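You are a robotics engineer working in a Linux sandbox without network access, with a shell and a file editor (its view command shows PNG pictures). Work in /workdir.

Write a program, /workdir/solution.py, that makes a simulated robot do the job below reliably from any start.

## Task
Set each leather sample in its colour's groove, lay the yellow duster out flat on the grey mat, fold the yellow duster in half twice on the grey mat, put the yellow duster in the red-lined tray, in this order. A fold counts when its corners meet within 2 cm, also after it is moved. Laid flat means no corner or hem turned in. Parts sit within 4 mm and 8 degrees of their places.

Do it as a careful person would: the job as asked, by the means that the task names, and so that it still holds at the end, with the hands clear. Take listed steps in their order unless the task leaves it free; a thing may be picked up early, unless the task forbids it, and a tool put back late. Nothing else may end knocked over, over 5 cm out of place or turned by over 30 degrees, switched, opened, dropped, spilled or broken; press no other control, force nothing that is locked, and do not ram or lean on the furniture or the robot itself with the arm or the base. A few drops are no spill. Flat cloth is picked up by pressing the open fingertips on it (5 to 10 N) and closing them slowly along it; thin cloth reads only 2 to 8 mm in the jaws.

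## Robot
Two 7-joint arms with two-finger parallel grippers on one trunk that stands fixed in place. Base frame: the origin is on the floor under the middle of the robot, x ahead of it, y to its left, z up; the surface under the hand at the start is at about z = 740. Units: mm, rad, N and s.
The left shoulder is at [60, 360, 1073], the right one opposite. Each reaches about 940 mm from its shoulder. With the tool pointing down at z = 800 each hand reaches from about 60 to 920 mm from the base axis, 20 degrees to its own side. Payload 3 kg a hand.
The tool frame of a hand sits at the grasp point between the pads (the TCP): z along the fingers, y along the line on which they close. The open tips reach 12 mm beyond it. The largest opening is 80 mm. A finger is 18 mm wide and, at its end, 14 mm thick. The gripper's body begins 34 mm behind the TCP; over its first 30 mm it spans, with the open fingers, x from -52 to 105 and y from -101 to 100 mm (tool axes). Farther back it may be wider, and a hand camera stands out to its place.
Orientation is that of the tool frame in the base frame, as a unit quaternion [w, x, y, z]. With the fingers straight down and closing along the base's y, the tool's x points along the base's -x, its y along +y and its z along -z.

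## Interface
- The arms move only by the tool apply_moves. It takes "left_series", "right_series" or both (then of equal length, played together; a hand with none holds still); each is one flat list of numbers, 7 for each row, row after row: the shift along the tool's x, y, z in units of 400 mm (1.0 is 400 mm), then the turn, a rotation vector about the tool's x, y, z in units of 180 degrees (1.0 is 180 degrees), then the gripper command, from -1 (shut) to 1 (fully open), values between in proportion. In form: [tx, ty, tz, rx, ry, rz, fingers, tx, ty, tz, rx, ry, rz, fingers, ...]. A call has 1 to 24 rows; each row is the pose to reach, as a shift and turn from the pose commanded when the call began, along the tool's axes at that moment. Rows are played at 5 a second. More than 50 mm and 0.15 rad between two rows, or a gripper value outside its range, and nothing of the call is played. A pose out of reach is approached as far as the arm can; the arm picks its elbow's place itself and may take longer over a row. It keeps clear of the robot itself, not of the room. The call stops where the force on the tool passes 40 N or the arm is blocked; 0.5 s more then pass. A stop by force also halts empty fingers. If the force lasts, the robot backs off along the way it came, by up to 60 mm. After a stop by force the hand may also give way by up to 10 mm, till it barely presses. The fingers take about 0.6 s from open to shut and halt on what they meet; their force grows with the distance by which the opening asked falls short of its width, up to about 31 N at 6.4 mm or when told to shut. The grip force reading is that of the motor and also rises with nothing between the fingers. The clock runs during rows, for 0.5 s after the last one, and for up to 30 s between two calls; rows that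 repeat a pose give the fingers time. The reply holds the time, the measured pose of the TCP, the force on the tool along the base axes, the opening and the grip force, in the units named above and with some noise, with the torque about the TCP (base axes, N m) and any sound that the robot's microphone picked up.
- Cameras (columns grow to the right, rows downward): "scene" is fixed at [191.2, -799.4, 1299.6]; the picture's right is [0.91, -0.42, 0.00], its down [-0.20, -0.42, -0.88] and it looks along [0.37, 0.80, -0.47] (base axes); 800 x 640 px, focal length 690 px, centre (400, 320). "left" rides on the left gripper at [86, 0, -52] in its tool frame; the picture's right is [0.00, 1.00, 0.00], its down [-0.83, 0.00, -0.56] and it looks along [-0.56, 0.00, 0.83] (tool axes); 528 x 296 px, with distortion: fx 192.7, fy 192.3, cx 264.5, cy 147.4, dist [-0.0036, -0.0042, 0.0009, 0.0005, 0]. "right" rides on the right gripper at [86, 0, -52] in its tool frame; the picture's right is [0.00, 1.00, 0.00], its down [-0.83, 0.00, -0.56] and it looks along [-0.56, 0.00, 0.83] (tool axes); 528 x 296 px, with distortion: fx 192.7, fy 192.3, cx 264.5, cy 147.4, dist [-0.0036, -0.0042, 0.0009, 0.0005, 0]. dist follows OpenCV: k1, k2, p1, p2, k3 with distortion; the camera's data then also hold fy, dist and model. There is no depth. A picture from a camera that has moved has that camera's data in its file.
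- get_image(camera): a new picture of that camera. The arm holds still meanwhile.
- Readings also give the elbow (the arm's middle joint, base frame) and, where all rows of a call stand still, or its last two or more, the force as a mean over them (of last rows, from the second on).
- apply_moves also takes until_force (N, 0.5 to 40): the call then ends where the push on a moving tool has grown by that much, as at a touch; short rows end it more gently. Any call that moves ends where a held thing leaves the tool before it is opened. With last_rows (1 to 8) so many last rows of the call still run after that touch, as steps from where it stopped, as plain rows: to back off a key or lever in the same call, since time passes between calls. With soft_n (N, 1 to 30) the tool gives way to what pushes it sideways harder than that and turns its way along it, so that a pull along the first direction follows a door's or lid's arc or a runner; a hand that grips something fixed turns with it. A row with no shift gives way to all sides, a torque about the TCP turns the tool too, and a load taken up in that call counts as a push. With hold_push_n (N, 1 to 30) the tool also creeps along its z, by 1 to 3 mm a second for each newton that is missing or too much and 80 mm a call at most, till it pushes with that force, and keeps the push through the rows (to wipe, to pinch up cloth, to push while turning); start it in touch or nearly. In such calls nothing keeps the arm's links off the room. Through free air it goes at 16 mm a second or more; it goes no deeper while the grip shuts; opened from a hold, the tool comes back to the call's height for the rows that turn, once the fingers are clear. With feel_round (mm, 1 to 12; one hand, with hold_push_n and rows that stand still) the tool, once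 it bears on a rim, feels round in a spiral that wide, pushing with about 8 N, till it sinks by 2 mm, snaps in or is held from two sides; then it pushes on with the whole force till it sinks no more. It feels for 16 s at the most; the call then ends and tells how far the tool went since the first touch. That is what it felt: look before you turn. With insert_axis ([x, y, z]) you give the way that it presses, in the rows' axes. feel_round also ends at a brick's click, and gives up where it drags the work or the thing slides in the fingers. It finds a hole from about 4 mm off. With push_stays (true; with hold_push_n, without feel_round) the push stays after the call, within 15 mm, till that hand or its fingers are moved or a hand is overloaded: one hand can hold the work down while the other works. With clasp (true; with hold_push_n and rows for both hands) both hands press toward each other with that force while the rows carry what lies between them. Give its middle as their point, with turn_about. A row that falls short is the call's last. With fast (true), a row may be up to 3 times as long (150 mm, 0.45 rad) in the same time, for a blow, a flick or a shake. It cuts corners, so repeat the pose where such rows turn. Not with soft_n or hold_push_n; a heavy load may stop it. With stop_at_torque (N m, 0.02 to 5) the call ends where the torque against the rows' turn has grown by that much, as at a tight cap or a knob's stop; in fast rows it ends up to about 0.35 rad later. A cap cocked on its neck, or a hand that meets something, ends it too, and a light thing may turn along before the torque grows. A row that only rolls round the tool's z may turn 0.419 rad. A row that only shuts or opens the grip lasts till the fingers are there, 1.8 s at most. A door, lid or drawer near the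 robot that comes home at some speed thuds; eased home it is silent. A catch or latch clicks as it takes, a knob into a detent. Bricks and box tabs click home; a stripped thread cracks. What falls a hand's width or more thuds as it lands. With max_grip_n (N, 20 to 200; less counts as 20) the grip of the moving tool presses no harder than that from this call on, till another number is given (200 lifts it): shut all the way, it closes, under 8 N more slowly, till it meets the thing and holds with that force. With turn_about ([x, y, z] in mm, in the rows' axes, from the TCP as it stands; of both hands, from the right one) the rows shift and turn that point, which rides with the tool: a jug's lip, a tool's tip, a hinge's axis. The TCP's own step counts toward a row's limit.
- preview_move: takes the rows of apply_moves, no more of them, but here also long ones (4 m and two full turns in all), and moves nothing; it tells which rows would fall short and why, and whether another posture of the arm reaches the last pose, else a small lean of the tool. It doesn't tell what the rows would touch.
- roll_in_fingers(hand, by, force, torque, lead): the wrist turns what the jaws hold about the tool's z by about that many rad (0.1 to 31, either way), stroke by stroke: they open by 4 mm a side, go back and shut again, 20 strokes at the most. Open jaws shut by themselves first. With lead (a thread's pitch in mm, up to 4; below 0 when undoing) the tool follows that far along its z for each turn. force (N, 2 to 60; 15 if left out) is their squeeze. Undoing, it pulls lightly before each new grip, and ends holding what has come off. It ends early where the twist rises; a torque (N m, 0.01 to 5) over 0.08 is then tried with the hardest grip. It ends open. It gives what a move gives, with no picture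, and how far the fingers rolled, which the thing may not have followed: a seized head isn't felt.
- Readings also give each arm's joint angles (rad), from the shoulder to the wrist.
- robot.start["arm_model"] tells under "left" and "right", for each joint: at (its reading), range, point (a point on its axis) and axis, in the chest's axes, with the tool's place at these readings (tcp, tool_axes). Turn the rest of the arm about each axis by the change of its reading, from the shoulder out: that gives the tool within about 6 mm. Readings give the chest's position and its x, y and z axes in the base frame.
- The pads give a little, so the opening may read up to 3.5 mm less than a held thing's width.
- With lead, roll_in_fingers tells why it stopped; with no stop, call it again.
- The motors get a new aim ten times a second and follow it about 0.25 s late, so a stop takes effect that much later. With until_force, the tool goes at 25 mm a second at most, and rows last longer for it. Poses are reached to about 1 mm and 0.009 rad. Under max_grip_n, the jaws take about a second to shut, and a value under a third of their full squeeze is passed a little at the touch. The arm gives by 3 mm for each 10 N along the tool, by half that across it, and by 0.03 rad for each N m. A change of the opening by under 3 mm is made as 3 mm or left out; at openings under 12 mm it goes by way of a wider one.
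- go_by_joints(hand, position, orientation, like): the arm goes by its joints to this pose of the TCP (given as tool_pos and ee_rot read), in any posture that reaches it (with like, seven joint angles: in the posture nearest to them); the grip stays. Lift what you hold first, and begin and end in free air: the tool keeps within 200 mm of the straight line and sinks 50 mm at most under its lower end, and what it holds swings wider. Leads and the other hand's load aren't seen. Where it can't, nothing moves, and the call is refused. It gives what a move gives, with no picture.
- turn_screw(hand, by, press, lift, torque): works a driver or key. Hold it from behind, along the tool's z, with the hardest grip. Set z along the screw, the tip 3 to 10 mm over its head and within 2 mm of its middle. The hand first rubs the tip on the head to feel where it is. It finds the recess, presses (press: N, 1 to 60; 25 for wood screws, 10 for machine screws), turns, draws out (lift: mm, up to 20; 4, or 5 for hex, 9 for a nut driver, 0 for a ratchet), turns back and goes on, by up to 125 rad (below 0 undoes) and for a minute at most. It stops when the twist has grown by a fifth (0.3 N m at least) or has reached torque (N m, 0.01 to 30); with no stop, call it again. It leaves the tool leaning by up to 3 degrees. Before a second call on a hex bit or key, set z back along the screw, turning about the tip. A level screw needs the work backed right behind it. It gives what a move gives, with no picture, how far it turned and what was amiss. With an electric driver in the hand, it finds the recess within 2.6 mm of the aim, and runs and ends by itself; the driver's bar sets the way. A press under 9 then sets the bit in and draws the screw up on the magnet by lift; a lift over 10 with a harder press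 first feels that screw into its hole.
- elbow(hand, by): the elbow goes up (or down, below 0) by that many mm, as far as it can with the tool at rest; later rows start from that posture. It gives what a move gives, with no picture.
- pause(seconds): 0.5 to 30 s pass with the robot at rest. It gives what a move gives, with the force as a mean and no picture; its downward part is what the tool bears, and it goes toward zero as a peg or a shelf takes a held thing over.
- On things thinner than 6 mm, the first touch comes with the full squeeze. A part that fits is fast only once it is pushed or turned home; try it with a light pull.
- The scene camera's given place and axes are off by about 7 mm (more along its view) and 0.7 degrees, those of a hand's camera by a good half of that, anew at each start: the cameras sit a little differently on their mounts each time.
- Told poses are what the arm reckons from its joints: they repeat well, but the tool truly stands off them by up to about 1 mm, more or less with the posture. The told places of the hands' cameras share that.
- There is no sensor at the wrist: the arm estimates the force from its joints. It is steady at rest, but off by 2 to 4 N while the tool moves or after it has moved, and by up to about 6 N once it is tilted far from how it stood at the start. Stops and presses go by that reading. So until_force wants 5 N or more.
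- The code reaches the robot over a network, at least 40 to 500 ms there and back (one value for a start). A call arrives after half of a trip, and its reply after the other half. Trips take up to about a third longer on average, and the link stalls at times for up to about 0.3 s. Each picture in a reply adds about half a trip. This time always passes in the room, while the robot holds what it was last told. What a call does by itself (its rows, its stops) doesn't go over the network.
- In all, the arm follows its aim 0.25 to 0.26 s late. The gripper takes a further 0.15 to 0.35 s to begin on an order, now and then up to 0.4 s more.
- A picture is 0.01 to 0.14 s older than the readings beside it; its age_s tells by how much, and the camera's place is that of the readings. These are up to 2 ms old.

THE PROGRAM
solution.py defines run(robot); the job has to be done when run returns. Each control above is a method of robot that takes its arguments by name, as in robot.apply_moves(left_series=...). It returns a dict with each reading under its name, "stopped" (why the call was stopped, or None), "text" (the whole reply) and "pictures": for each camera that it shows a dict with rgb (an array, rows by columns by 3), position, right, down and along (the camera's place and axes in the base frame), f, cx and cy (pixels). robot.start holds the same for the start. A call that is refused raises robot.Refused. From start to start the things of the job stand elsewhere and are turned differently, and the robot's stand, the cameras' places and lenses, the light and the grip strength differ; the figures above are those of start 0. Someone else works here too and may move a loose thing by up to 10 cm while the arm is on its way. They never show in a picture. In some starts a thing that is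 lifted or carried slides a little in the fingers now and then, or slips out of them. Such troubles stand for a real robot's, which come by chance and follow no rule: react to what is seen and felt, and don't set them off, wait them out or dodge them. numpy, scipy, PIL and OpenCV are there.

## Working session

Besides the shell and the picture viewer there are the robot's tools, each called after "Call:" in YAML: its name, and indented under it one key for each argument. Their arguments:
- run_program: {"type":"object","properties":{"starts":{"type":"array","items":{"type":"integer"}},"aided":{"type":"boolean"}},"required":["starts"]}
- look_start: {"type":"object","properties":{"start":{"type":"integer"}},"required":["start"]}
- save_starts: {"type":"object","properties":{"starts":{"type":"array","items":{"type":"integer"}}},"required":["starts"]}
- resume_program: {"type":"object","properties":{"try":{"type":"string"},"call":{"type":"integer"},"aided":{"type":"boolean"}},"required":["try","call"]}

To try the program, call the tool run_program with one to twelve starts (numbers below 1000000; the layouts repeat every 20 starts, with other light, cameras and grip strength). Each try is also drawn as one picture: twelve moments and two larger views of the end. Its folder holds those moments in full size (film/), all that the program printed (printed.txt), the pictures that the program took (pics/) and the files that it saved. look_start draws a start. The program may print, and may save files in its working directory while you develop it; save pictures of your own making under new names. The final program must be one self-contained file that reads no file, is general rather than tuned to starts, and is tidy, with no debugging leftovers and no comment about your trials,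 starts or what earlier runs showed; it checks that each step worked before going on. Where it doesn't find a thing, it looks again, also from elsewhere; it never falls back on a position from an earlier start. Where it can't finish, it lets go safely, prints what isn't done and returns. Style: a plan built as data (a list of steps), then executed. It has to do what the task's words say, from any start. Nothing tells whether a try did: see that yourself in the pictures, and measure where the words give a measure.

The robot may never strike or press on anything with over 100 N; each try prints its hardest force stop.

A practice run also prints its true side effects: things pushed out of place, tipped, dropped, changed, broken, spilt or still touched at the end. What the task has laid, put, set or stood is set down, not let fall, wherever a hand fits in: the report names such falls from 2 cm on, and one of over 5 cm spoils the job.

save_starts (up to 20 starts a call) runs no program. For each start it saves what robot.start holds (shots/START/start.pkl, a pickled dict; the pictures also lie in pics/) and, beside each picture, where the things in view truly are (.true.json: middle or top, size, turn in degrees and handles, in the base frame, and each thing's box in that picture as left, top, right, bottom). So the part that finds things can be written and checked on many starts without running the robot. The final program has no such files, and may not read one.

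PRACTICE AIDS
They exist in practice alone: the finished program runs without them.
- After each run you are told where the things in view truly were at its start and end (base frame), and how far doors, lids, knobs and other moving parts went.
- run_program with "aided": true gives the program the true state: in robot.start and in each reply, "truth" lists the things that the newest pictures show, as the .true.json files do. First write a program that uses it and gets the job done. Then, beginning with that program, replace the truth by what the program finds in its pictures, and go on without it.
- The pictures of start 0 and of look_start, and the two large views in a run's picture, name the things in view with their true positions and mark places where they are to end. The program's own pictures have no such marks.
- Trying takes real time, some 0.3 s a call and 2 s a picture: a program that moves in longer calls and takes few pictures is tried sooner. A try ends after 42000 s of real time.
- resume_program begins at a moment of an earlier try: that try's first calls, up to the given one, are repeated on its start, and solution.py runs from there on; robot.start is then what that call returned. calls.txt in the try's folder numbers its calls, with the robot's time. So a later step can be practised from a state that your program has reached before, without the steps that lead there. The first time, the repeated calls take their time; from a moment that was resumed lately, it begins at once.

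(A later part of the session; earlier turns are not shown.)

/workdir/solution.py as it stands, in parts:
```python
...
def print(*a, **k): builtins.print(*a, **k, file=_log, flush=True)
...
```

```bash
cd /workdir/src && cat samples.py
```

```text
# ---------------------------------------------------------------- the samples

Hold = namedtuple("Hold", "pose drop")     # a held sample's pose in the hand's level frame; its underside below the TCP


class Sorter:
    """Sets the samples in their grooves, with the right hand."""

    HAND = "right"
    SEARCH_SPOTS = ((-70, -290), (140, -290), (130, -60), (-70, -60), (140, -480), (-70, -480), (30, 120))
    BITE = 4.0          # the fingertips' height over a held sample's underside
    CARRY = 62.0        # the TCP's height over the table while a sample is carried
    DEPTH_PLAY = 2.8    # how far from its proper depth a seated sample may be felt
    OPENING = 16.0
    USUAL_LEAN, MOST_LEAN = 12, 20

    def __init__(self, site):
        self.site, self.arms = site, site.arms
        self.board = None
        self.dots = None
        self.loose = []     # where loose samples were last seen
        self.vain = []      # where a close look has shown no sample
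        self.stray = None   # the pose of a sample that lies on top of the board
        self.filled = set()
        self.pressed = set()    # the filled grooves whose samples have been felt to lie deep enough
        self.sure = False   # whether the board has been checked since a sample was last handled
        self.misses = 0     # how often in a row the fingers have shut on nothing
        self.slid = False

    @property
    def empty(self):
        return [number for number in range(len(GROOVE_APEXES)) if number not in self.filled]

    def look_from(self, pose):
        self.site.travel(self.HAND, pose, self.CARRY)
        return self.arms.look(self.HAND)

    def hand_yaw(self, sample_yaw):
        """The hand's yaw for taking a sample, such that the wrist is at ease when it is over the grooves."""
        at_board = 30 + wrap(self.board.pose[2] + 60, 180)
        return yaw_facing(self.HAND, heading(at_board + sample_yaw - self.board.pose[2]))

    # ---- the board

    def view_board(self, board):
        """Looks down on the board at its supposed pose. Returns the view, or None if the board isn't there."""
        view = self.look_from(vantage(at(board.pose, board.top), 210, 30 + wrap(board.pose[2] + 60, 180)))
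        rough = spot_board(view, self.site.table, board.pose)
        if rough is None or length((rough.pose - board.pose)[:2]) > 30:
            return None
        unmoved = board is self.board and np.array_equal(rough.pose, board.pose)
        board = board._replace(pose=rough.pose)
        fitted = fit_board(view, board, self.empty, 1.5 * len(self.empty)) if self.empty else board
        if fitted is None and not unmoved:
            return None
        self.board = fitted or board
        self.site.board = self.board.pose
        return view

    def find_board(self):
        """Finds the board, where it was last seen or by looking round, and returns a view of it from above."""
        view = self.board and self.view_board(self.board)
        for spot in self.SEARCH_SPOTS:
            if view is None:
                rough = spot_board(self.look_from(vantage(self.site.point(*spot), 340, 0)), self.site.table)
                view = rough and self.view_board(rough)
        if view is None:
            raise Hitch("the grooved board is not found")
        return view

    def check_board(self):
        """Reads the dots' colours, and sees which grooves hold their samples and whether one lies on the wood."""
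        view = self.find_board()
        if self.dots is None:
            self.dots = self.board.dot_tones(view)
        surely, maybe = (self.board.filled_grooves(view, self.dots, play) for play in (0, 2))
        for number, dot in enumerate(self.dots):
            if tone_gap(dot, GROOVE_TONE) > 0.3 and surely[number] == maybe[number]:
                self.filled = self.filled | {number} if surely[number] else self.filled - {number}
        self.stray = spot_stray(view, self.board)
        if self.stray is not None:
            self.filled -= {number for number in self.filled
                            if length((self.board.groove(number)[0] - self.stray)[:2]) < 12}
        self.pressed &= self.filled
        self.sure = True
        print('check', sorted(self.filled), 'stray %.2f' % spot_stray.info)  #DBG

    def seated(self, count):
        return self.sure and self.stray is None and len(self.pressed) >= count

    def still_seated(self):
        self.site.stand_back(["left"])
        self.check_board()
        return self.seated(len(GROOVE_APEXES))

    # ---- finding a sample

    def is_loose(self, sample):
        off_board = square_distance(local(sample.pose, self.board.pose), BOARD_HALF_SIZE) > 3
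        least = 0.6 if on_mat(sample.pose, self.site.mat) < 0 else 0.75
        return off_board and sample.quality > least and min(faded_gap(sample.tone, dot) for dot in self.dots) < 0.25

    def find_samples(self):
        """Looks round till as many loose samples are seen as there are empty grooves."""
        site, seen = self.site, []
        for count, spot in enumerate(self.SEARCH_SPOTS, 1):
            view = self.look_from(vantage(site.point(*spot), 340, 0))
            if site.leaflet is None:
                site.leaflet = spot_leaflet(view, site.mat, site.table)
            seen += [sample for sample in spot_samples(view, site, view.eye, 640)
                     if self.is_loose(sample) and all(length((sample.pose - pose)[:2]) > 25 for pose in self.vain)]
            seen.sort(key=lambda sample: -sample.quality)
            seen = [one for i, one in enumerate(seen)
                    if all(length((one.pose - other.pose)[:2]) > 15 for other in seen[:i])]
            if len(seen) >= len(self.empty) and count > 1:
                break
        self.loose = [sample.pose for sample in seen[:len(self.empty)]]
        print('seen', len(seen), count, site.leaflet)  #DBG
        if not self.loose:
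            self.vain, self.sure = [], False
            raise Hitch("no loose sample is found")

    def room(self, grasp):
        """How far the hand would stay from the leaflet at this grasp; little or none if the arm has to strain for it."""
        if not -100 < grasp.turn[0] < 195:
            return -math.inf
        strain = length(overreach(self.HAND, grasp.pos, grasp.turn))
        return min(self.site.clearance(grasp.pos, grasp.turn), 15 - strain / 2)

    def close_look(self, pose):
        """Measures the sample last seen at the pose, from straight over it. Returns it and its groove's number."""
        site = self.site
        for _ in range(3):
            yaw = 45 + wrap(pose[2] + 45, 180)
            if -100 < self.hand_yaw(pose[2]) < 195:
                yaw = self.hand_yaw(pose[2])
            over = site.clear_of_leaflet(at(pose[:2] + 12 * heading(yaw), site.table + 85))
            view = self.look_from(To(over, (yaw, 0, 0), self.OPENING))
            sample = fit_sample(view, site, pose)
            if not (sample and self.is_loose(sample)):
                near = filter(self.is_loose, spot_samples(view, site, pose, 360))
                sample = min(near, key=lambda sample: length((sample.pose - pose)[:2]), default=None)
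            if sample is None:
                break
            pose, change = sample.pose, sample.pose - pose
            if length(change[:2]) < 12 and abs(wrap(change[2])) < 12:
                self.loose = [other for other in self.loose if length((other - pose)[:2]) > 15]
                return pose, int(np.argmin(tone_gap(sample.tone, self.dots)))
        self.vain.append(pose)
        raise Hitch("a sample is not where it was seen")

    def rake(self, pose, pull):
        """Draws a sample a little away from the leaflet with the shut fingertips, but never against the mat's edge."""
        site, arms, hand = self.site, self.arms, self.HAND
        spine = placed(arc_points(np.linspace(-1, 1, 44) * SAMPLE_HALF_LENGTH), pose)
        back = -heading(site.leaflet[2])
        while pull > 4 and on_mat(spine + pull * back, site.mat).min() < 12:
            pull -= 2
        if pull <= 4:
            return False
        spine = local(spine, site.leaflet)
        hooks = [vec(spine[np.abs(spine[:, 1] - y) < 17, 0].max() + 14, y) for y in spine[:, 1]]
        hook = min(hooks, key=lambda hook: 10 * max(hook[0] + 7, 0) + abs(hook[1] - spine[:, 1].mean()))
        hook[0] = min(hook[0], -9)
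        turn = (site.leaflet[2], -11, 0)
        start = at(placed(hook, site.leaflet), site.table + 4) - TIP * attitude(turn)[:, 2]
        site.travel(hand, To(start + (0, 0, 16), turn, 0), self.CARRY)
        arms.go(hand, To(start), step=3, until_force=6)
        arms.go(hand, To(arms.pos(hand) + at((pull + 2) * back, 0)), step=4, until_force=12)
        print('rake', hook, pull, arms.pos(hand) - start)  #DBG
        arms.go(hand, To(arms.pos(hand) - at(2 * back, -20)))
        return True

    def fetch(self, pose):
        """Moves a sample that can't be taken as its groove needs it to the mat. Returns where to look for it."""
        gap = self.site.clearance(*self.roomiest_grasp(pose, self.USUAL_LEAN)[:2])
        if gap < 2 and self.rake(pose, min(12 - gap, 28)):
            return pose
        grasps = [self.roomiest_grasp(pose, lean) for lean in range(self.MOST_LEAN + 1)]
        grasp = next((grasp for grasp in grasps if self.room(grasp) > 2), grasps[-1])
        if self.room(grasp) < -5:
            raise Hitch("the hand has no room to take a sample")
        print('fetch', grasp.turn, self.room(grasp), end=' ')  #DBG
        self.take(grasp)
        yaw = 30 if abs(wrap(grasp.turn[0] - self.hand_yaw(pose[2]))) < 90 else -60
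        return np.r_[self.set_on_mat((yaw, grasp.turn[1], 0)), pose[2] + yaw - grasp.turn[0]]

    def draw_board_from(self, points):
        """Presses the fingertips on the board, and slides it clear of these points of its own frame."""
        site, arms, hand, board = self.site, self.arms, self.HAND, self.board
        gaps = np.abs(points).min(0) - BOARD_HALF_SIZE
        shift = placed((gaps - 6) * np.sign(points.mean(0)) * (gaps == gaps.max()), vec(0, 0, board.pose[2]))
        spot, turn, level = board.groove(3)[0], (45 + wrap(board.pose[2] + 45, 180), 0, 0), board.top + TIP
        site.travel(hand, To(at(spot, level + 16), turn, 36), self.CARRY)
        felt = arms.touch(hand, spot, turn, level - 4, level + 10) - (0, 0, 1)
        arms.go(hand, To(felt), To(felt + at(shift, 0)), To(felt + at(shift, 5)), To(felt + at(shift, 20)), step=4)
        self.check_board()
        print('drew', shift, self.board.pose - board.pose)  #DBG

    def next_sample(self):
        """The pose of a loose sample that the upright hand can take, and its groove's number."""
        if not self.loose:
            self.find_samples()
        self.loose.sort(key=lambda pose: (min(self.room(self.grasp(pose)), 15), -length((pose - self.board.pose)[:2])))
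        pose = self.loose.pop()
        for _ in range(6):
            pose, number = self.close_look(pose)
            # Where something blocks the fingers at a sample's middle, it is taken out by an end.
            along = (0, 0, 42, -42, 24, -24)[self.misses % 6]
            fingers = local(placed([(x, y) for x in (-22, 0, 22) for y in (-9, 9)], pose), self.board.pose)
            if square_distance(fingers, BOARD_HALF_SIZE).min() < 1:
                self.draw_board_from(fingers)
            elif along or self.room(self.grasp(pose)) < 6:
                pose = self.fetch(np.r_[placed(arc_points(along), pose), pose[2] - math.degrees(along / ARC_RADIUS)])
            else:
                return pose, number
        raise Hitch("a sample can't be brought into the open")

    # ---- picking up

    def grasp(self, pose):
        height = ground_under(pose, self.site) + self.BITE + TIP
        return To(at(pose, height), (self.hand_yaw(pose[2]), 0, 0), self.OPENING)

    def roomiest_grasp(self, pose, lean):
        """The better of the two grasps of a sample with the hand leaning away from the leaflet or the shoulder."""
        site, grasps, outward = self.site, [], pose[:2] - SHOULDERS[self.HAND][:2]
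        away = unit(outward) if length(outward) < 330 else -heading(0 if site.leaflet is None else site.leaflet[2])
        shoulder = at(pose, ground_under(pose, site) + 0.75 * SAMPLE_HEIGHT)
        for offset in (90, -90):
            turn = leaning((yaw_facing(self.HAND, heading(pose[2] + offset)), 0, 0), away, lean)
            axes = attitude(turn)
            tips = shoulder + np.array([(x, y, 0) for x in (-9, 9) for y in (-18, 18)]) @ axes.T
            ground = site.table + MAT_THICKNESS * (on_mat(tips, site.mat) < 2)
            depth = min(np.min(tips[:, 2] - ground) - 0.4, 0.75 * SAMPLE_HEIGHT - self.BITE)
            grasps.append(To(shoulder + (depth - TIP) * axes[:, 2], turn, 13))
        return max(grasps, key=lambda grasp: min(self.room(grasp), 20) - abs(grasp.turn[0] - 45) / 100)

    def take(self, grasp):
        """Lowers the open fingers to the grasp, or as far as they go, shuts them and lifts what they hold."""
        site, arms, hand = self.site, self.arms, self.HAND
        above = grasp.pos - 14 * attitude(grasp.turn)[:, 2]
        site.travel(hand, grasp._replace(pos=above), self.CARRY)
        arms.go(hand, grasp, step=4, until_force=7)
        short = arms.pos(hand)[2] - grasp.pos[2]
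        self.sure = False
        arms.go(hand, To(grip=4), To(grip=0))
        print('took %.1f' % short, arms.width(hand), end=' ')  #DBG
        if not 1.5 < arms.width(hand) < 12:
            self.misses, self.loose = self.misses + 1, []
            raise Hitch("the fingers did not close on the sample")
        self.misses = 0
        lifted = at(above, site.table + self.CARRY)
        arms.go(hand, To(above), To(lifted), To(site.clear_of_leaflet(lifted)), step=20)
        return short

    def pick(self, pose):
        """Takes a sample by its middle, and measures how it sits in the fingers."""
        site, arms, hand = self.site, self.arms, self.HAND
        grasp = self.grasp(pose)
        drop = TIP + self.BITE + self.take(grasp)
        frame = np.r_[arms.pos(hand)[:2], arms.turn(hand)[0]]

        def posed(change):
            yaw = frame[2] + wrap(pose[2] - grasp.turn[0]) + math.degrees(change[0] / ARC_RADIUS)
            grip = frame[:2] + change[1] * leftward(heading(frame[2]))
            return np.r_[grip - placed(arc_points(change[0]), vec(0, 0, yaw)), yaw]

        seen = fit_outline(arms.look(hand), site, arms.pos(hand)[2] - drop, posed, 2)
        held = seen.pose if seen and seen.quality > 0.6 else posed(np.zeros(2))
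        # A shift of a millimetre or two may as well be the picture's error; a larger one is a slip.
        held -= (held - posed(np.zeros(2))) * np.clip((4 - length((held - frame)[:2])) / 4, 0, 0.45)
        hold = Hold(np.r_[local(held, frame), held[2] - frame[2]], drop)
        print('hold', hold.pose.round(1), '%.1f' % drop, seen and round(seen.quality, 2), end=' ')  #DBG
        return hold

    def take_off_board(self, pose):
        """Moves a sample that lies badly on the board to the mat, where it can be taken properly."""
        turn = (45 + wrap(pose[2] + 45, 180), 0, 0)
        self.take(To(at(pose, self.board.top + TIP + 1.5), turn, 14))
        self.loose.append(np.r_[self.set_on_mat(turn), pose[2]])

    # ---- setting down

    def over_groove(self, number, hold, height, aside=0.0):
        """The hand's pose that has the held sample's underside at that height over the top of its groove."""
        groove, top = self.board.groove(number)
        yaw = yaw_facing(self.HAND, heading(groove[2] - hold.pose[2]))
        spot = placed(vec(aside, 0), groove) - placed(hold.pose[:2], vec(0, 0, yaw))
        return To(at(spot, top + height + hold.drop), (yaw, 0, 0))

    def aim(self, number, hold):
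        """Holds the sample beside its groove and measures the board from there; False if the board has moved."""
        view = self.look_from(self.over_groove(number, hold, 14, aside=11))
        rough = spot_board(view, self.site.table, self.board.pose)
        board = rough and np.array_equal(rough.pose, self.board.pose) and fit_board(view, self.board, self.empty, 1.0)
        print('aim %.2f' % spot_board.info, board and (board.pose - self.board.pose).round(1), *fit_board.info, end=' ')  #DBG
        self.board = board or self.board
        return bool(board)

    def insert(self, number, hold):
        arms, hand = self.arms, self.HAND
        if not self.aim(number, hold):
            self.find_board()
            self.aim(number, hold)
        home = self.over_groove(number, hold, TIP + 1.2 - hold.drop)
        arms.go(hand, self.over_groove(number, hold, 8), self.over_groove(number, hold, 3))
        arms.go(hand, home, step=2, until_force=5)
        print('short %.1f' % (arms.pos(hand)[2] - home.pos[2]), 'w', arms.width(hand), end=' ')  #DBG
        if arms.pos(hand)[2] > home.pos[2] + 2.2 or arms.width(hand) < 1.5:
            raise Hitch("the sample did not go into its groove")
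        self.release()
        self.filled.add(number)

    def release(self):
        here = self.arms.pos(self.HAND)
        self.arms.go(self.HAND, To(here + (0, 0, 0.5), grip=12), To(here + (0, 0, 20)))

    def set_on_mat(self, turn):
        """Sets the held sample on a free spot of the mat, and returns that spot."""
        site, arms, hand = self.site, self.arms, self.HAND
        spots = [site.point(x, y) for x in (60, 0, 120) for y in (-60, 0, 60)]
        others = self.loose + [self.board.pose]
        spot = max(spots, key=lambda spot: min(min(length(spot[:2] - other[:2]) for other in others), 170))
        site.travel(hand, To(spot + (0, 0, TIP + 16), turn), self.CARRY)
        arms.go(hand, To(spot + (0, 0, TIP + 2)), step=2, until_force=5)
        self.release()
        return spot[:2]

    def let_go(self):
        """Sets down on the mat whatever the hand holds, and leaves the hand open in free air."""
        site, arms, hand = self.site, self.arms, self.HAND
        if arms.grip[hand] < 8 and 1.5 < arms.width(hand) < 14:
            self.set_on_mat((arms.turn(hand)[0], 0, 0))
            self.loose = []
        here = arms.pos(hand)
        arms.go(hand, To(at(here, max(here[2], site.table + self.CARRY)), grip=self.OPENING))

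    def press_home(self, number):
        """Presses on both ends of a sample in its groove. Returns how far it then stands over its proper depth."""
        site, arms, hand = self.site, self.arms, self.HAND
        groove, top = self.board.groove(number)
        spot, turn = placed(vec(4.5, 0), groove), (45 + wrap(groove[2] - 45, 180), 0, 0)
        level = top + SAMPLE_HEIGHT - GROOVE_DEPTH + TIP
        site.travel(hand, To(at(spot, level + 10), turn, 50), BOARD_HEIGHT + 28)
        for _ in range(2):
            felt = arms.touch(hand, spot, turn, level - 4, level + 8)
            print('%.1f' % (felt[2] - level), end=' ')  #DBG
            if felt[2] - level < self.DEPTH_PLAY:
                break
            shifts = [placed(vec(x, y), vec(0, 0, groove[2])) for x, y in ((0, 2), (0, -2), (1.5, 0), (-1.5, 0), (0, 0))]
            arms.go(hand, *(To(felt + at(shift, -1)) for shift in shifts), To(at(spot, level + 10)), step=2)
            self.sure = False
        arms.go(hand, To(at(spot, level + 12)))
        return felt[2] - level

    def set_next(self):
        """Sets one more sample in its groove, and checks it by touch and by sight."""
        if not self.sure:
            self.check_board()
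        if self.stray is not None:
            self.take_off_board(self.stray)
        elif self.empty and self.filled == self.pressed:
            pose, number = self.next_sample()
            print(NAMES[number][:3], 't %.0f' % self.arms.reading['time_s'], end=' ')  #DBG
            self.filled.discard(number)
            self.pressed.discard(number)
            self.insert(number, self.pick(pose))
        for number in self.filled - self.pressed:
            excess = self.press_home(number)
            if excess < self.DEPTH_PLAY:
                self.pressed.add(number)
            else:
                self.take_off_board(self.board.groove(number)[0])
            if abs(excess) > self.DEPTH_PLAY:
                self.filled.discard(number)
        self.check_board()

    # ---- making room for the duster

    def intrusion(self):
        """How far the board reaches into the part of the mat that the duster needs."""
        return self.site.extent(self.board.pose, BOARD_HALF_SIZE)[1] + 138

    def has_made_room(self):
        return self.slid or self.intrusion() < 8

    def make_room(self):
        """Slides the board a little way off the mat with the shut fingertips."""
        site, arms, hand, pose = self.site, self.arms, self.HAND, self.board.pose
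        away = heading(site.mat[2] - 90)
        reach = next(reach for reach in range(200) if square_distance(local(pose[:2] - reach * away, pose), BOARD_HALF_SIZE) > 0)
        start, turn = at(pose[:2] - (reach + 20) * away, site.contact[hand] + 4), (site.mat[2] + 90, 0, 0)
        site.travel(hand, To(start, turn, 0), self.CARRY)
        self.slid = True
        arms.go(hand, To(start + at((9 + min(self.intrusion(), 34)) * away, 0)), step=4, until_force=15)
        arms.go(hand, To(arms.pos(hand) - at(10 * away, 0)), To(site.raised(hand)))
        self.check_board()
        print('slid', self.board.pose - pose, self.intrusion())  #DBG
```

```bash
cd /workdir/src && cat site.py shape.py
```

```text
# ---------------------------------------------------------------- the workplace

class Site:
    """The arms, and what is known of the table that they work on."""

    SURVEY_SPOTS = ((540, 0), (620, 150), (620, -150), (420, 150), (420, -150))

    def __init__(self, robot):
        self.arms = Arms(robot)
        self.table = USUAL_TABLE
        self.mat = None
        self.leaflet = None
        self.board = None
        self.tray = None
        self.contact = {}       # each hand's TCP height when its fingertips touch the mat
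        self.calibrated = False

    def point(self, x, y, z=None):
        """A point given in the mat's frame, with its height over the table."""
        return at(placed(vec(x, y), self.mat), self.table + (MAT_THICKNESS if z is None else z))

    def extent(self, pose, half_size):
        """The least and the greatest y, in the mat's frame, of a rectangular thing."""
        ys = local(placed(np.array([(1, 1), (1, -1), (-1, 1), (-1, -1)]) * half_size, pose), self.mat)[:, 1]
        return ys.min(), ys.max()

    def raised(self, side, height=130):
        """The hand's place, but at least that high over the table."""
        here = self.arms.pos(side)
        return at(here, max(here[2], self.table + height))

    def rest(self, side):
        """The pose in which a hand waits, out on its own side."""
        y = (450 if side == "left" else -450) + (0 if self.mat is None else self.mat[1] / 2)
        return To(vec(400, y, self.table + 260), (0, 0, 0))

    def stand_back(self, sides=SIDES):
        """Raises both hands, and takes the given ones to their rest."""
        self.arms.move({side: [To(self.raised(side))] for side in SIDES})
        for side in SIDES:
            self.arms.untwist(side, self.rest(side))
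        self.arms.move({side: [self.rest(side)] for side in sides})

    def has_bearings(self):
        return self.calibrated

    def get_bearings(self):
        """Finds the mat, feels its height with each hand, and calibrates each hand's camera on its edges."""
        arms, poses = self.arms, []
        for side, other, sign in (("left", "right", -1), ("right", "left", 1)):
            self.stand_back([other])
            arms.go(side, To(self.raised(side, 300), grip=44))
            if self.mat is None:
                self.mat = self.search_mat(side)
            views = []
            for x, y, distance, yaw, pitch in ((0, 0, 450, 0, 23), (0, 0, 340, 90, 23), (70, 0, 300, 165, 23),
                                               (90, 20, 210, 90, 0), (110, 0, 210, 0, 0)):
                arms.go(side, vantage(self.point(x, sign * y), distance, sign * yaw, pitch))
                views.append(arms.look(side))
            arms.gain[side] = grey_gain(views[0], self.mat, self.point(0, 0)[2])
            self.feel_mat(side)
            views = [View(view.picture, np.zeros(6), arms.gain[side]) for view in views]
            try:
                pose, arms.mount[side] = calibrate(views, self.mat, self.contact[side] - TIP)
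            except Hitch:
                self.mat = None
                raise
            poses.append(pose)
            self.mat = np.mean(poses, axis=0)
            print(side, "[]", self.contact[side], end=" ")  #DBG
        self.table = np.mean(list(self.contact.values())) - TIP - MAT_THICKNESS
        self.calibrated = True

    def search_mat(self, side):
        for spot in self.SURVEY_SPOTS:
            self.arms.go(side, vantage(at(spot, self.table), 470, 0))
            pose = spot_mat(self.arms.look(side), self.table + MAT_THICKNESS)
            if pose is not None:
                return pose
        raise Hitch("the grey mat is not found")

    def feel_mat(self, side):
        spot, level = self.point(0, 40), self.table + MAT_THICKNESS + TIP
        self.arms.go(side, To(at(spot, level + 40), (0, 0, 0)), To(at(spot, level + 12)))
        self.contact[side] = self.arms.touch(side, spot, (0, 0, 0), level - 12, level + 6)[2]
        self.arms.go(side, To(at(spot, level + 100)))

    def clearance(self, pos, turn):
        """How far the hand's body stays in front of the leaflet at this pose."""
        if self.leaflet is None:
            return math.inf
        body = [(x, sign * y, -34) for x, y in ((-52, 25), (-30, 101), (30, 101), (108, 25)) for sign in (-1, 1)]
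        points = pos + np.array(body) @ attitude(turn).T
        own = local(points, self.leaflet)
        gaps = LEAFLET_SLOPE * (points[:, 2] - self.table) - own[:, 0]
        return gaps.min() if np.abs(own[:, 1]).min() < LEAFLET_HALF_WIDTH + 20 else math.inf

    def clear_of_leaflet(self, pos):
        """The position, moved away from the leaflet as far as an upright hand needs to turn freely."""
        if self.leaflet is None:
            return pos
        lack = local(pos, self.leaflet)[0] + 128 - LEAFLET_SLOPE * (pos[2] + 34 - self.table)
        return pos - max(lack, 0) * at(heading(self.leaflet[2]), 0)

    def travel(self, side, pose, height):
        """Takes a hand to the pose, rising to that height over the table first, and keeps it off the leaflet."""
        raised = self.raised(side, height)
        over = at(pose.pos, max(pose.pos[2], self.table + height))
        aloft = bool(pose.pos[2] > self.table + 130)
        with suppress(*[Short] * aloft):
            self.arms.go(side, To(raised), To(self.clear_of_leaflet(raised)),
                         pose._replace(pos=self.clear_of_leaflet(over)), To(over), pose)
        if aloft:
            self.arms.untwist(side, pose)


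# ---------------------------------------------------------------- seeing: duster and tray

DUSTER_SIDE = 298.0
TRAY_HALF_SIZE, TRAY_WALL, TRAY_FLOOR, TRAY_HEIGHT = 100.0, 6.0, 4.0, 24.0

Stack = namedtuple("Stack", "tip setbacks")     # the outermost corner of layers; how far the top one ends short of it


class Corner(namedtuple("Corner", "tip hems runs blunt")):
    """A corner of an outline: the ways of its two edges, how far each runs straight, and how much its tip lacks."""

    @property
    def angle(self):
        return math.degrees(math.acos(np.clip(self.hems[0] @ self.hems[1], -1, 1)))

    @property
    def flaw(self):
        """How much, roughly in mm, it differs from a square corner that lies flat."""
        return self.blunt + max(abs(self.angle - 90) - 5, 0) / 2

    def edge_toward(self, point):
        """Which of the two edges leads toward the point."""
        return int(np.argmax(np.array(self.hems) @ (point[:2] - self.tip)))

    def inward(self, edge):
        """The direction from that edge into the cloth."""
        return leftward(self.hems[edge]) * (1 if edge == 0 else -1)


class Hem(namedtuple("Hem", "ends along outward")):
    """A side of the sheet: the corner for each hand, the way from the right one to the left one, and the way out."""

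    @property
    def middle(self):
        return (self.ends["left"].tip + self.ends["right"].tip) / 2

    @property
    def flaw(self):
        """How much, roughly in mm, it differs from a whole hem that lies flat."""
        left, right = self.ends["left"], self.ends["right"]
        return left.flaw + right.flaw + max(DUSTER_SIDE - 6 - length(left.tip - right.tip), 0) / 1.5

    def turn(self, sign):
        """The turn of the left (sign 1) or right (-1) hand at which it faces the other along the hem."""
        return wrap(bearing(self.along) - 90) - sign * 90, 0, 0


class Outline:
    """The duster's silhouette from above, as points 2 mm apart, counter-clockwise."""

    SPACING = 2.0

    def __init__(self, border, whole, view, z):
        walked = np.r_[0, np.cumsum(np.linalg.norm(np.diff(border, axis=0, append=border[:1]), axis=1))]
        steps = np.arange(0, walked[-1], self.SPACING)
        self.points = np.stack([np.interp(steps, walked[:-1], border[:, i]) for i in (0, 1)], -1)
        self.whole, self.view, self.z = whole, view, z
        moments = cv2.moments(self.points.astype(np.float32))
        self.middle = vec(moments["m10"], moments["m01"]) / moments["m00"]
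        self.cover = moments["m00"] / DUSTER_SIDE ** 2

    def farthest(self, direction):
        return self.points[np.argmax(self.points @ direction[:2])]

    def nearest(self, point):
        return self.points[np.argmin(np.linalg.norm(self.points - point[:2], axis=1))]

    def corner(self, near, reach=60.0):
        """The corner at the outline's point nearest to near, from lines along the next reach mm on both sides."""
        index = np.argmin(np.linalg.norm(self.points - near[:2], axis=1))
        lines, runs = [], []
        for sense in (1, -1):
            ahead = np.roll(self.points, -index, axis=0)[::sense][:len(self.points) // 2]
            part = ahead[min(5, len(ahead) - 3):round(reach / self.SPACING)]
            way = np.linalg.svd(part - part.mean(0))[2][0]
            lines.append((part.mean(0), way * np.sign(way @ (part[-1] - part[0]))))
            runs.append(self.straight_run(ahead[3:]))
        (first, first_way), (second, second_way) = lines
        tip = self.points[index]
        if abs(first_way @ second_way) < 0.8:
            tip = first + first_way * ((second - first) @ leftward(second_way)) / (first_way @ leftward(second_way))
        return Corner(tip, (first_way, second_way), runs, np.linalg.norm(self.points - tip, axis=1).min())

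    @staticmethod
    def straight_run(points):
        """How far the points follow a nearly straight line from the first."""
        run = 0.0
        for count in range(6, len(points), 3):
            chord = points[count] - points[0]
            if np.abs((points[:count] - points[0]) @ leftward(unit(chord))).max() > 3 + length(chord) / 25:
                break
            run = length(chord)
        return run

    def box(self):
        """The pose, within 45 degrees of the base's axes, and the size of the tightest rectangle round the outline."""
        yaw = wrap(cv2.minAreaRect(self.points.astype(np.float32))[2], 90)
        own = local(self.points, vec(0, 0, yaw))
        return np.r_[placed((own.max(0) + own.min(0)) / 2, vec(0, 0, yaw)), yaw], np.ptp(own, axis=0)

    def box_corners(self):
        """The outline's corners by their place: {(x sign, y sign): Corner}."""
        yaw = self.box()[0][2]
        return {signs: self.corner(self.farthest(placed(signs, vec(0, 0, yaw))), 80)
                for signs in ((1, 1), (-1, 1), (-1, -1), (1, -1))}

    def hems(self):
        """The outline's sides by their place; at the left and right ones, that side's hand has the far corner."""
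        corners, hems = self.box_corners(), {}
        for place, left, right in (("far", (1, 1), (1, -1)), ("near", (-1, 1), (-1, -1)),
                                   ("left", (1, 1), (-1, 1)), ("right", (-1, -1), (1, -1))):
            way = corners[left].tip - corners[right].tip
            along = way / max(length(way), 1e-6)
            hems[place] = Hem({"left": corners[left], "right": corners[right]}, along,
                              leftward(along) * (-1 if place == "far" else 1))
        return hems

    def skew(self):
        """How far the far hem lies to the left of where it would in a rectangle."""
        far, near = (self.hems()[place] for place in ("far", "near"))
        return (far.middle - near.middle) @ unit(far.along + near.along)

    def dent(self):
        """How far the outline strays from the straight lines between its four corners."""
        tips = np.array([corner.tip for corner in self.box_corners().values()], np.float32)
        return max(abs(cv2.pointPolygonTest(tips, tuple(point), True)) for point in self.points[::3])

    def inner_edges(self):
        """The area (square mm) of dark lines well inside the outline, as cast by a turned-in corner or a short layer."""
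        plan = Plan(self.view, self.middle, 400, self.z, 1.0)
        light = np.log(plan.rgb.mean(-1) + 8)
        xx, xy, yy = (ndimage.gaussian_filter(light, 1.8, order=order) for order in ((2, 0), (1, 1), (0, 2)))
        hollow = (xx + yy) / 2 + np.hypot((xx - yy) / 2, xy)
        cells = np.round(self.points - plan.origin)[:, ::-1].astype(np.int32)
        depth = ndimage.distance_transform_edt(cv2.fillPoly(np.zeros(light.shape, np.uint8), [cells], 1))
        return int(np.sum((hollow > 0.0062) & (depth > 14)))

    def stack(self, rough, ways):
        """The layers at a corner that lies roughly there, with the two ways into the cloth along its edges."""
        near = self.points[np.linalg.norm(self.points - self.nearest(rough), axis=1) < 50]
        tip, steps, setbacks = (near @ ways.T).min(0) @ ways, np.arange(-6, 45, 0.5), []
        for inward, along in (ways, ways[::-1]):
            grid = at(tip, self.z) + steps[:, None, None] * at(along, 0) + steps[:, None] * at(inward, 0)
            rgb = self.view.colours(self.view.project(grid))
            # The top layer's edge is where the shadow on the layers beneath it ends.
            rise = ndimage.gaussian_filter(np.log(rgb[..., :2].mean(-1) + 8), (3, 2), order=(0, 1))
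            edges = (rise > 0.009) & (rise == ndimage.maximum_filter1d(rise, 9))
            edges &= ndimage.distance_transform_edt(is_yellow(rgb)) > 10
            setbacks.append(np.median((edges * steps).max(1)[(steps > 8) & (steps < 34)]))
        return Stack(tip, np.array(setbacks))


def is_yellow(rgb):
    _, red, yellow = np.moveaxis(tones(rgb), -1, 0)
    return (red > -0.15) & (yellow - 1.5 * np.maximum(red, 0.1) > 0.36)


def hanging_length(view, top):
    """How far the duster hangs down from the point, as seen from the side; what is above the picture counts as cloth."""
    drops, sideways = np.arange(150, 400, 2), at(leftward(unit((top - view.eye)[:2])), 0)
    pixels = view.project(top + np.arange(-80, 81, 2)[:, None] * sideways - drops[:, None, None] * vec(0, 0, 1))
    return drops[(view.shows(pixels) & is_yellow(view.colours(pixels))).sum(1) > 1].max(initial=200)


def trace_duster(view, z):
    """The outline of the duster in a view, taken at the level z, or None."""
    plan = Plan(view, view.eye, 1200, z, 1.5)
    yellow = plan.seen & is_yellow(plan.rgb)
    labels, count = ndimage.label(ndimage.binary_opening(yellow, iterations=2))
    sizes = np.bincount(labels.ravel())[1:] * plan.scale ** 2
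    if count == 0 or sizes.max() < 3000:
        return None
    cloth = ndimage.binary_fill_holes(labels == 1 + np.argmax(sizes))
    cloth = ndimage.binary_dilation(cloth, iterations=4, mask=yellow)
    # On the dark mat the true edge lies where the colour is half way, which is farther in.
    shine = plan.rgb[..., :2].mean(-1) - plan.rgb[..., 2]
    cloth &= (shine > 0.5 * ndimage.maximum_filter(shine, 7)) | ndimage.binary_erosion(cloth, iterations=3)
    border = max(cv2.findContours(cloth.astype(np.uint8), cv2.RETR_EXTERNAL, cv2.CHAIN_APPROX_NONE)[0], key=len)
    border = ndimage.gaussian_filter1d(plan.point(border[:, 0, ::-1]), 1.0, axis=0, mode="wrap")
    return Outline(border, plan.seen[ndimage.binary_dilation(cloth, iterations=3)].all(), view, z)


def spot_tray(view, table):
    """The pose of the tray with the red lining, or None."""
    plan = Plan(view, view.eye, 1200, table + TRAY_FLOOR, 2.5)
    light, red, yellow = np.moveaxis(tones(plan.rgb), -1, 0)
    lining = plan.seen & (red > 0.38) & (yellow < red - 0.05) & (light < view.white() - 0.7)

    def shape(points):
        distance = square_distance(points, TRAY_HALF_SIZE - TRAY_WALL)
        return share((distance < 0) & (distance > -20)) - share((distance > 0) & (distance < 12))

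    pose, score = plan.peak(*plan.match(lining, shape, 160, range(-45, 45, 2)))
    spot_tray.info = score  #DBG
    return pose if score > 0.4 else None
```

```bash
cd /workdir/src && ./final.sh && awk 'length > 120 {print FILENAME": "FNR": "length": "$0}' core.py sight.py board.py site.py samples.py shape.py cloth.py plan.py | grep -v '#DBG$'; python3 -m pyflakes ../solution.py 2>&1 | head; python3 - <<'E'
import ast,re
s=open('/workdir/solution.py').read()
t=ast.parse(s)
names=[]
for n in ast.walk(t):
    if isinstance(n,(ast.FunctionDef,ast.ClassDef)): names.append(n.name)
    if isinstance(n,ast.Name) and isinstance(n.ctx,ast.Store): names.append(n.id)
    if isinstance(n,ast.Attribute) and isinstance(n.ctx,ast.Store): names.append(n.attr)
    if isinstance(n,ast.arg): names.append(n.arg)
for n in sorted(set(names)):
    if len(re.findall(r'\b'+n+r'\b',s))<2: print('unused',n)
E
```

```text
built final
core.py: 240: 124:             self.reading = self.robot.go_by_joints(hand=side, position=pos.tolist(), orientation=[w, x, y, z], like=upright)
core.py: 259: 123:         return {side: np.stack([np.interp(marks, spent, column) for column in path.T], -1) for side, path in paths.items()}
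board.py: 50: 122:         """Which grooves show their dot's colour at both ends and in the middle, within that play of their centre line."""
samples.py: 126: 121:         """How far the hand would stay from the leaflet at this grasp; little or none if the arm has to strain for it."""
samples.py: 353: 121:             shifts = [placed(vec(x, y), vec(0, 0, groove[2])) for x, y in ((0, 2), (0, -2), (1.5, 0), (-1.5, 0), (0, 0))]
samples.py: 394: 129:         reach = next(reach for reach in range(200) if square_distance(local(pose[:2] - reach * away, pose), BOARD_HALF_SIZE) > 0)
shape.py: 131: 121:         """The area (square mm) of dark lines well inside the outline, as cast by a turned-in corner or a short layer."""
shape.py: 161: 121:     """How far the duster hangs down from the point, as seen from the side; what is above the picture counts as cloth."""
cloth.py: 134: 122:             arms.move({side: [To(starts[side] + at((width / 2 - 7) * onward, rise), grip=width) for width, rise in stroke]
cloth.py: 172: 129:         return {side: To(at(placed(vec(x, sign * span / 2), frame), self.site.table + z), (frame[2] - sign * 90, pitch, 0), grip)
cloth.py: 269: 128:         """Lets the duster hang from one of its tips and lays it down in a line. Returns the way to its tail, and its length."""
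cloth.py: 365: 131:         arms.move({side: [To(at(spots[side] - 20 * sign * hem.along - 36 * hem.outward, site.contact[side] + rise), turns[side], 0)
cloth.py: 372: 130:         arms.move({side: [To(starts[side] - (0, 0, 0.5)), To(ends[side]), To(ends[side] + (0, 0, 6)), To(ends[side] + (0, 0, 60))]
cloth.py: 376: 126:         """Draws the sheet toward the robot by its near corners, which turns out its far hem and lines it up with the lane."""
cloth.py: 397: 124:         return {side: (hem.ends[side], hem.ends[side].edge_toward(hem.ends[side].tip - sign * hem.along), hem.turn(sign)[0])
cloth.py: 430: 126:                  if all(self.can_pinch(side, *self.corner_grasp(*grasp)) for side, grasp in self.grasps(hems[place]).items())}
cloth.py: 480: 123:         return self.lies_folded(2) and square_distance(local(self.seen().points, self.site.tray), TRAY_HALF_SIZE).max() < 5
cloth.py: 501: 135:         self.both(*(self.pair(lane, x, z, span - 4, 0) for x, z in ((end - 10, 50), (end - 30, 21), (end - 150, 20), (end - 150, 60))),
plan.py: 19: 121:         Step("fold the duster in half again", partial(folder.is_folded, 2), folder.fold_second, folder.let_go, 20, True),
python3.13: No module named pyflakes
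unused TRAY_HEIGHT
```

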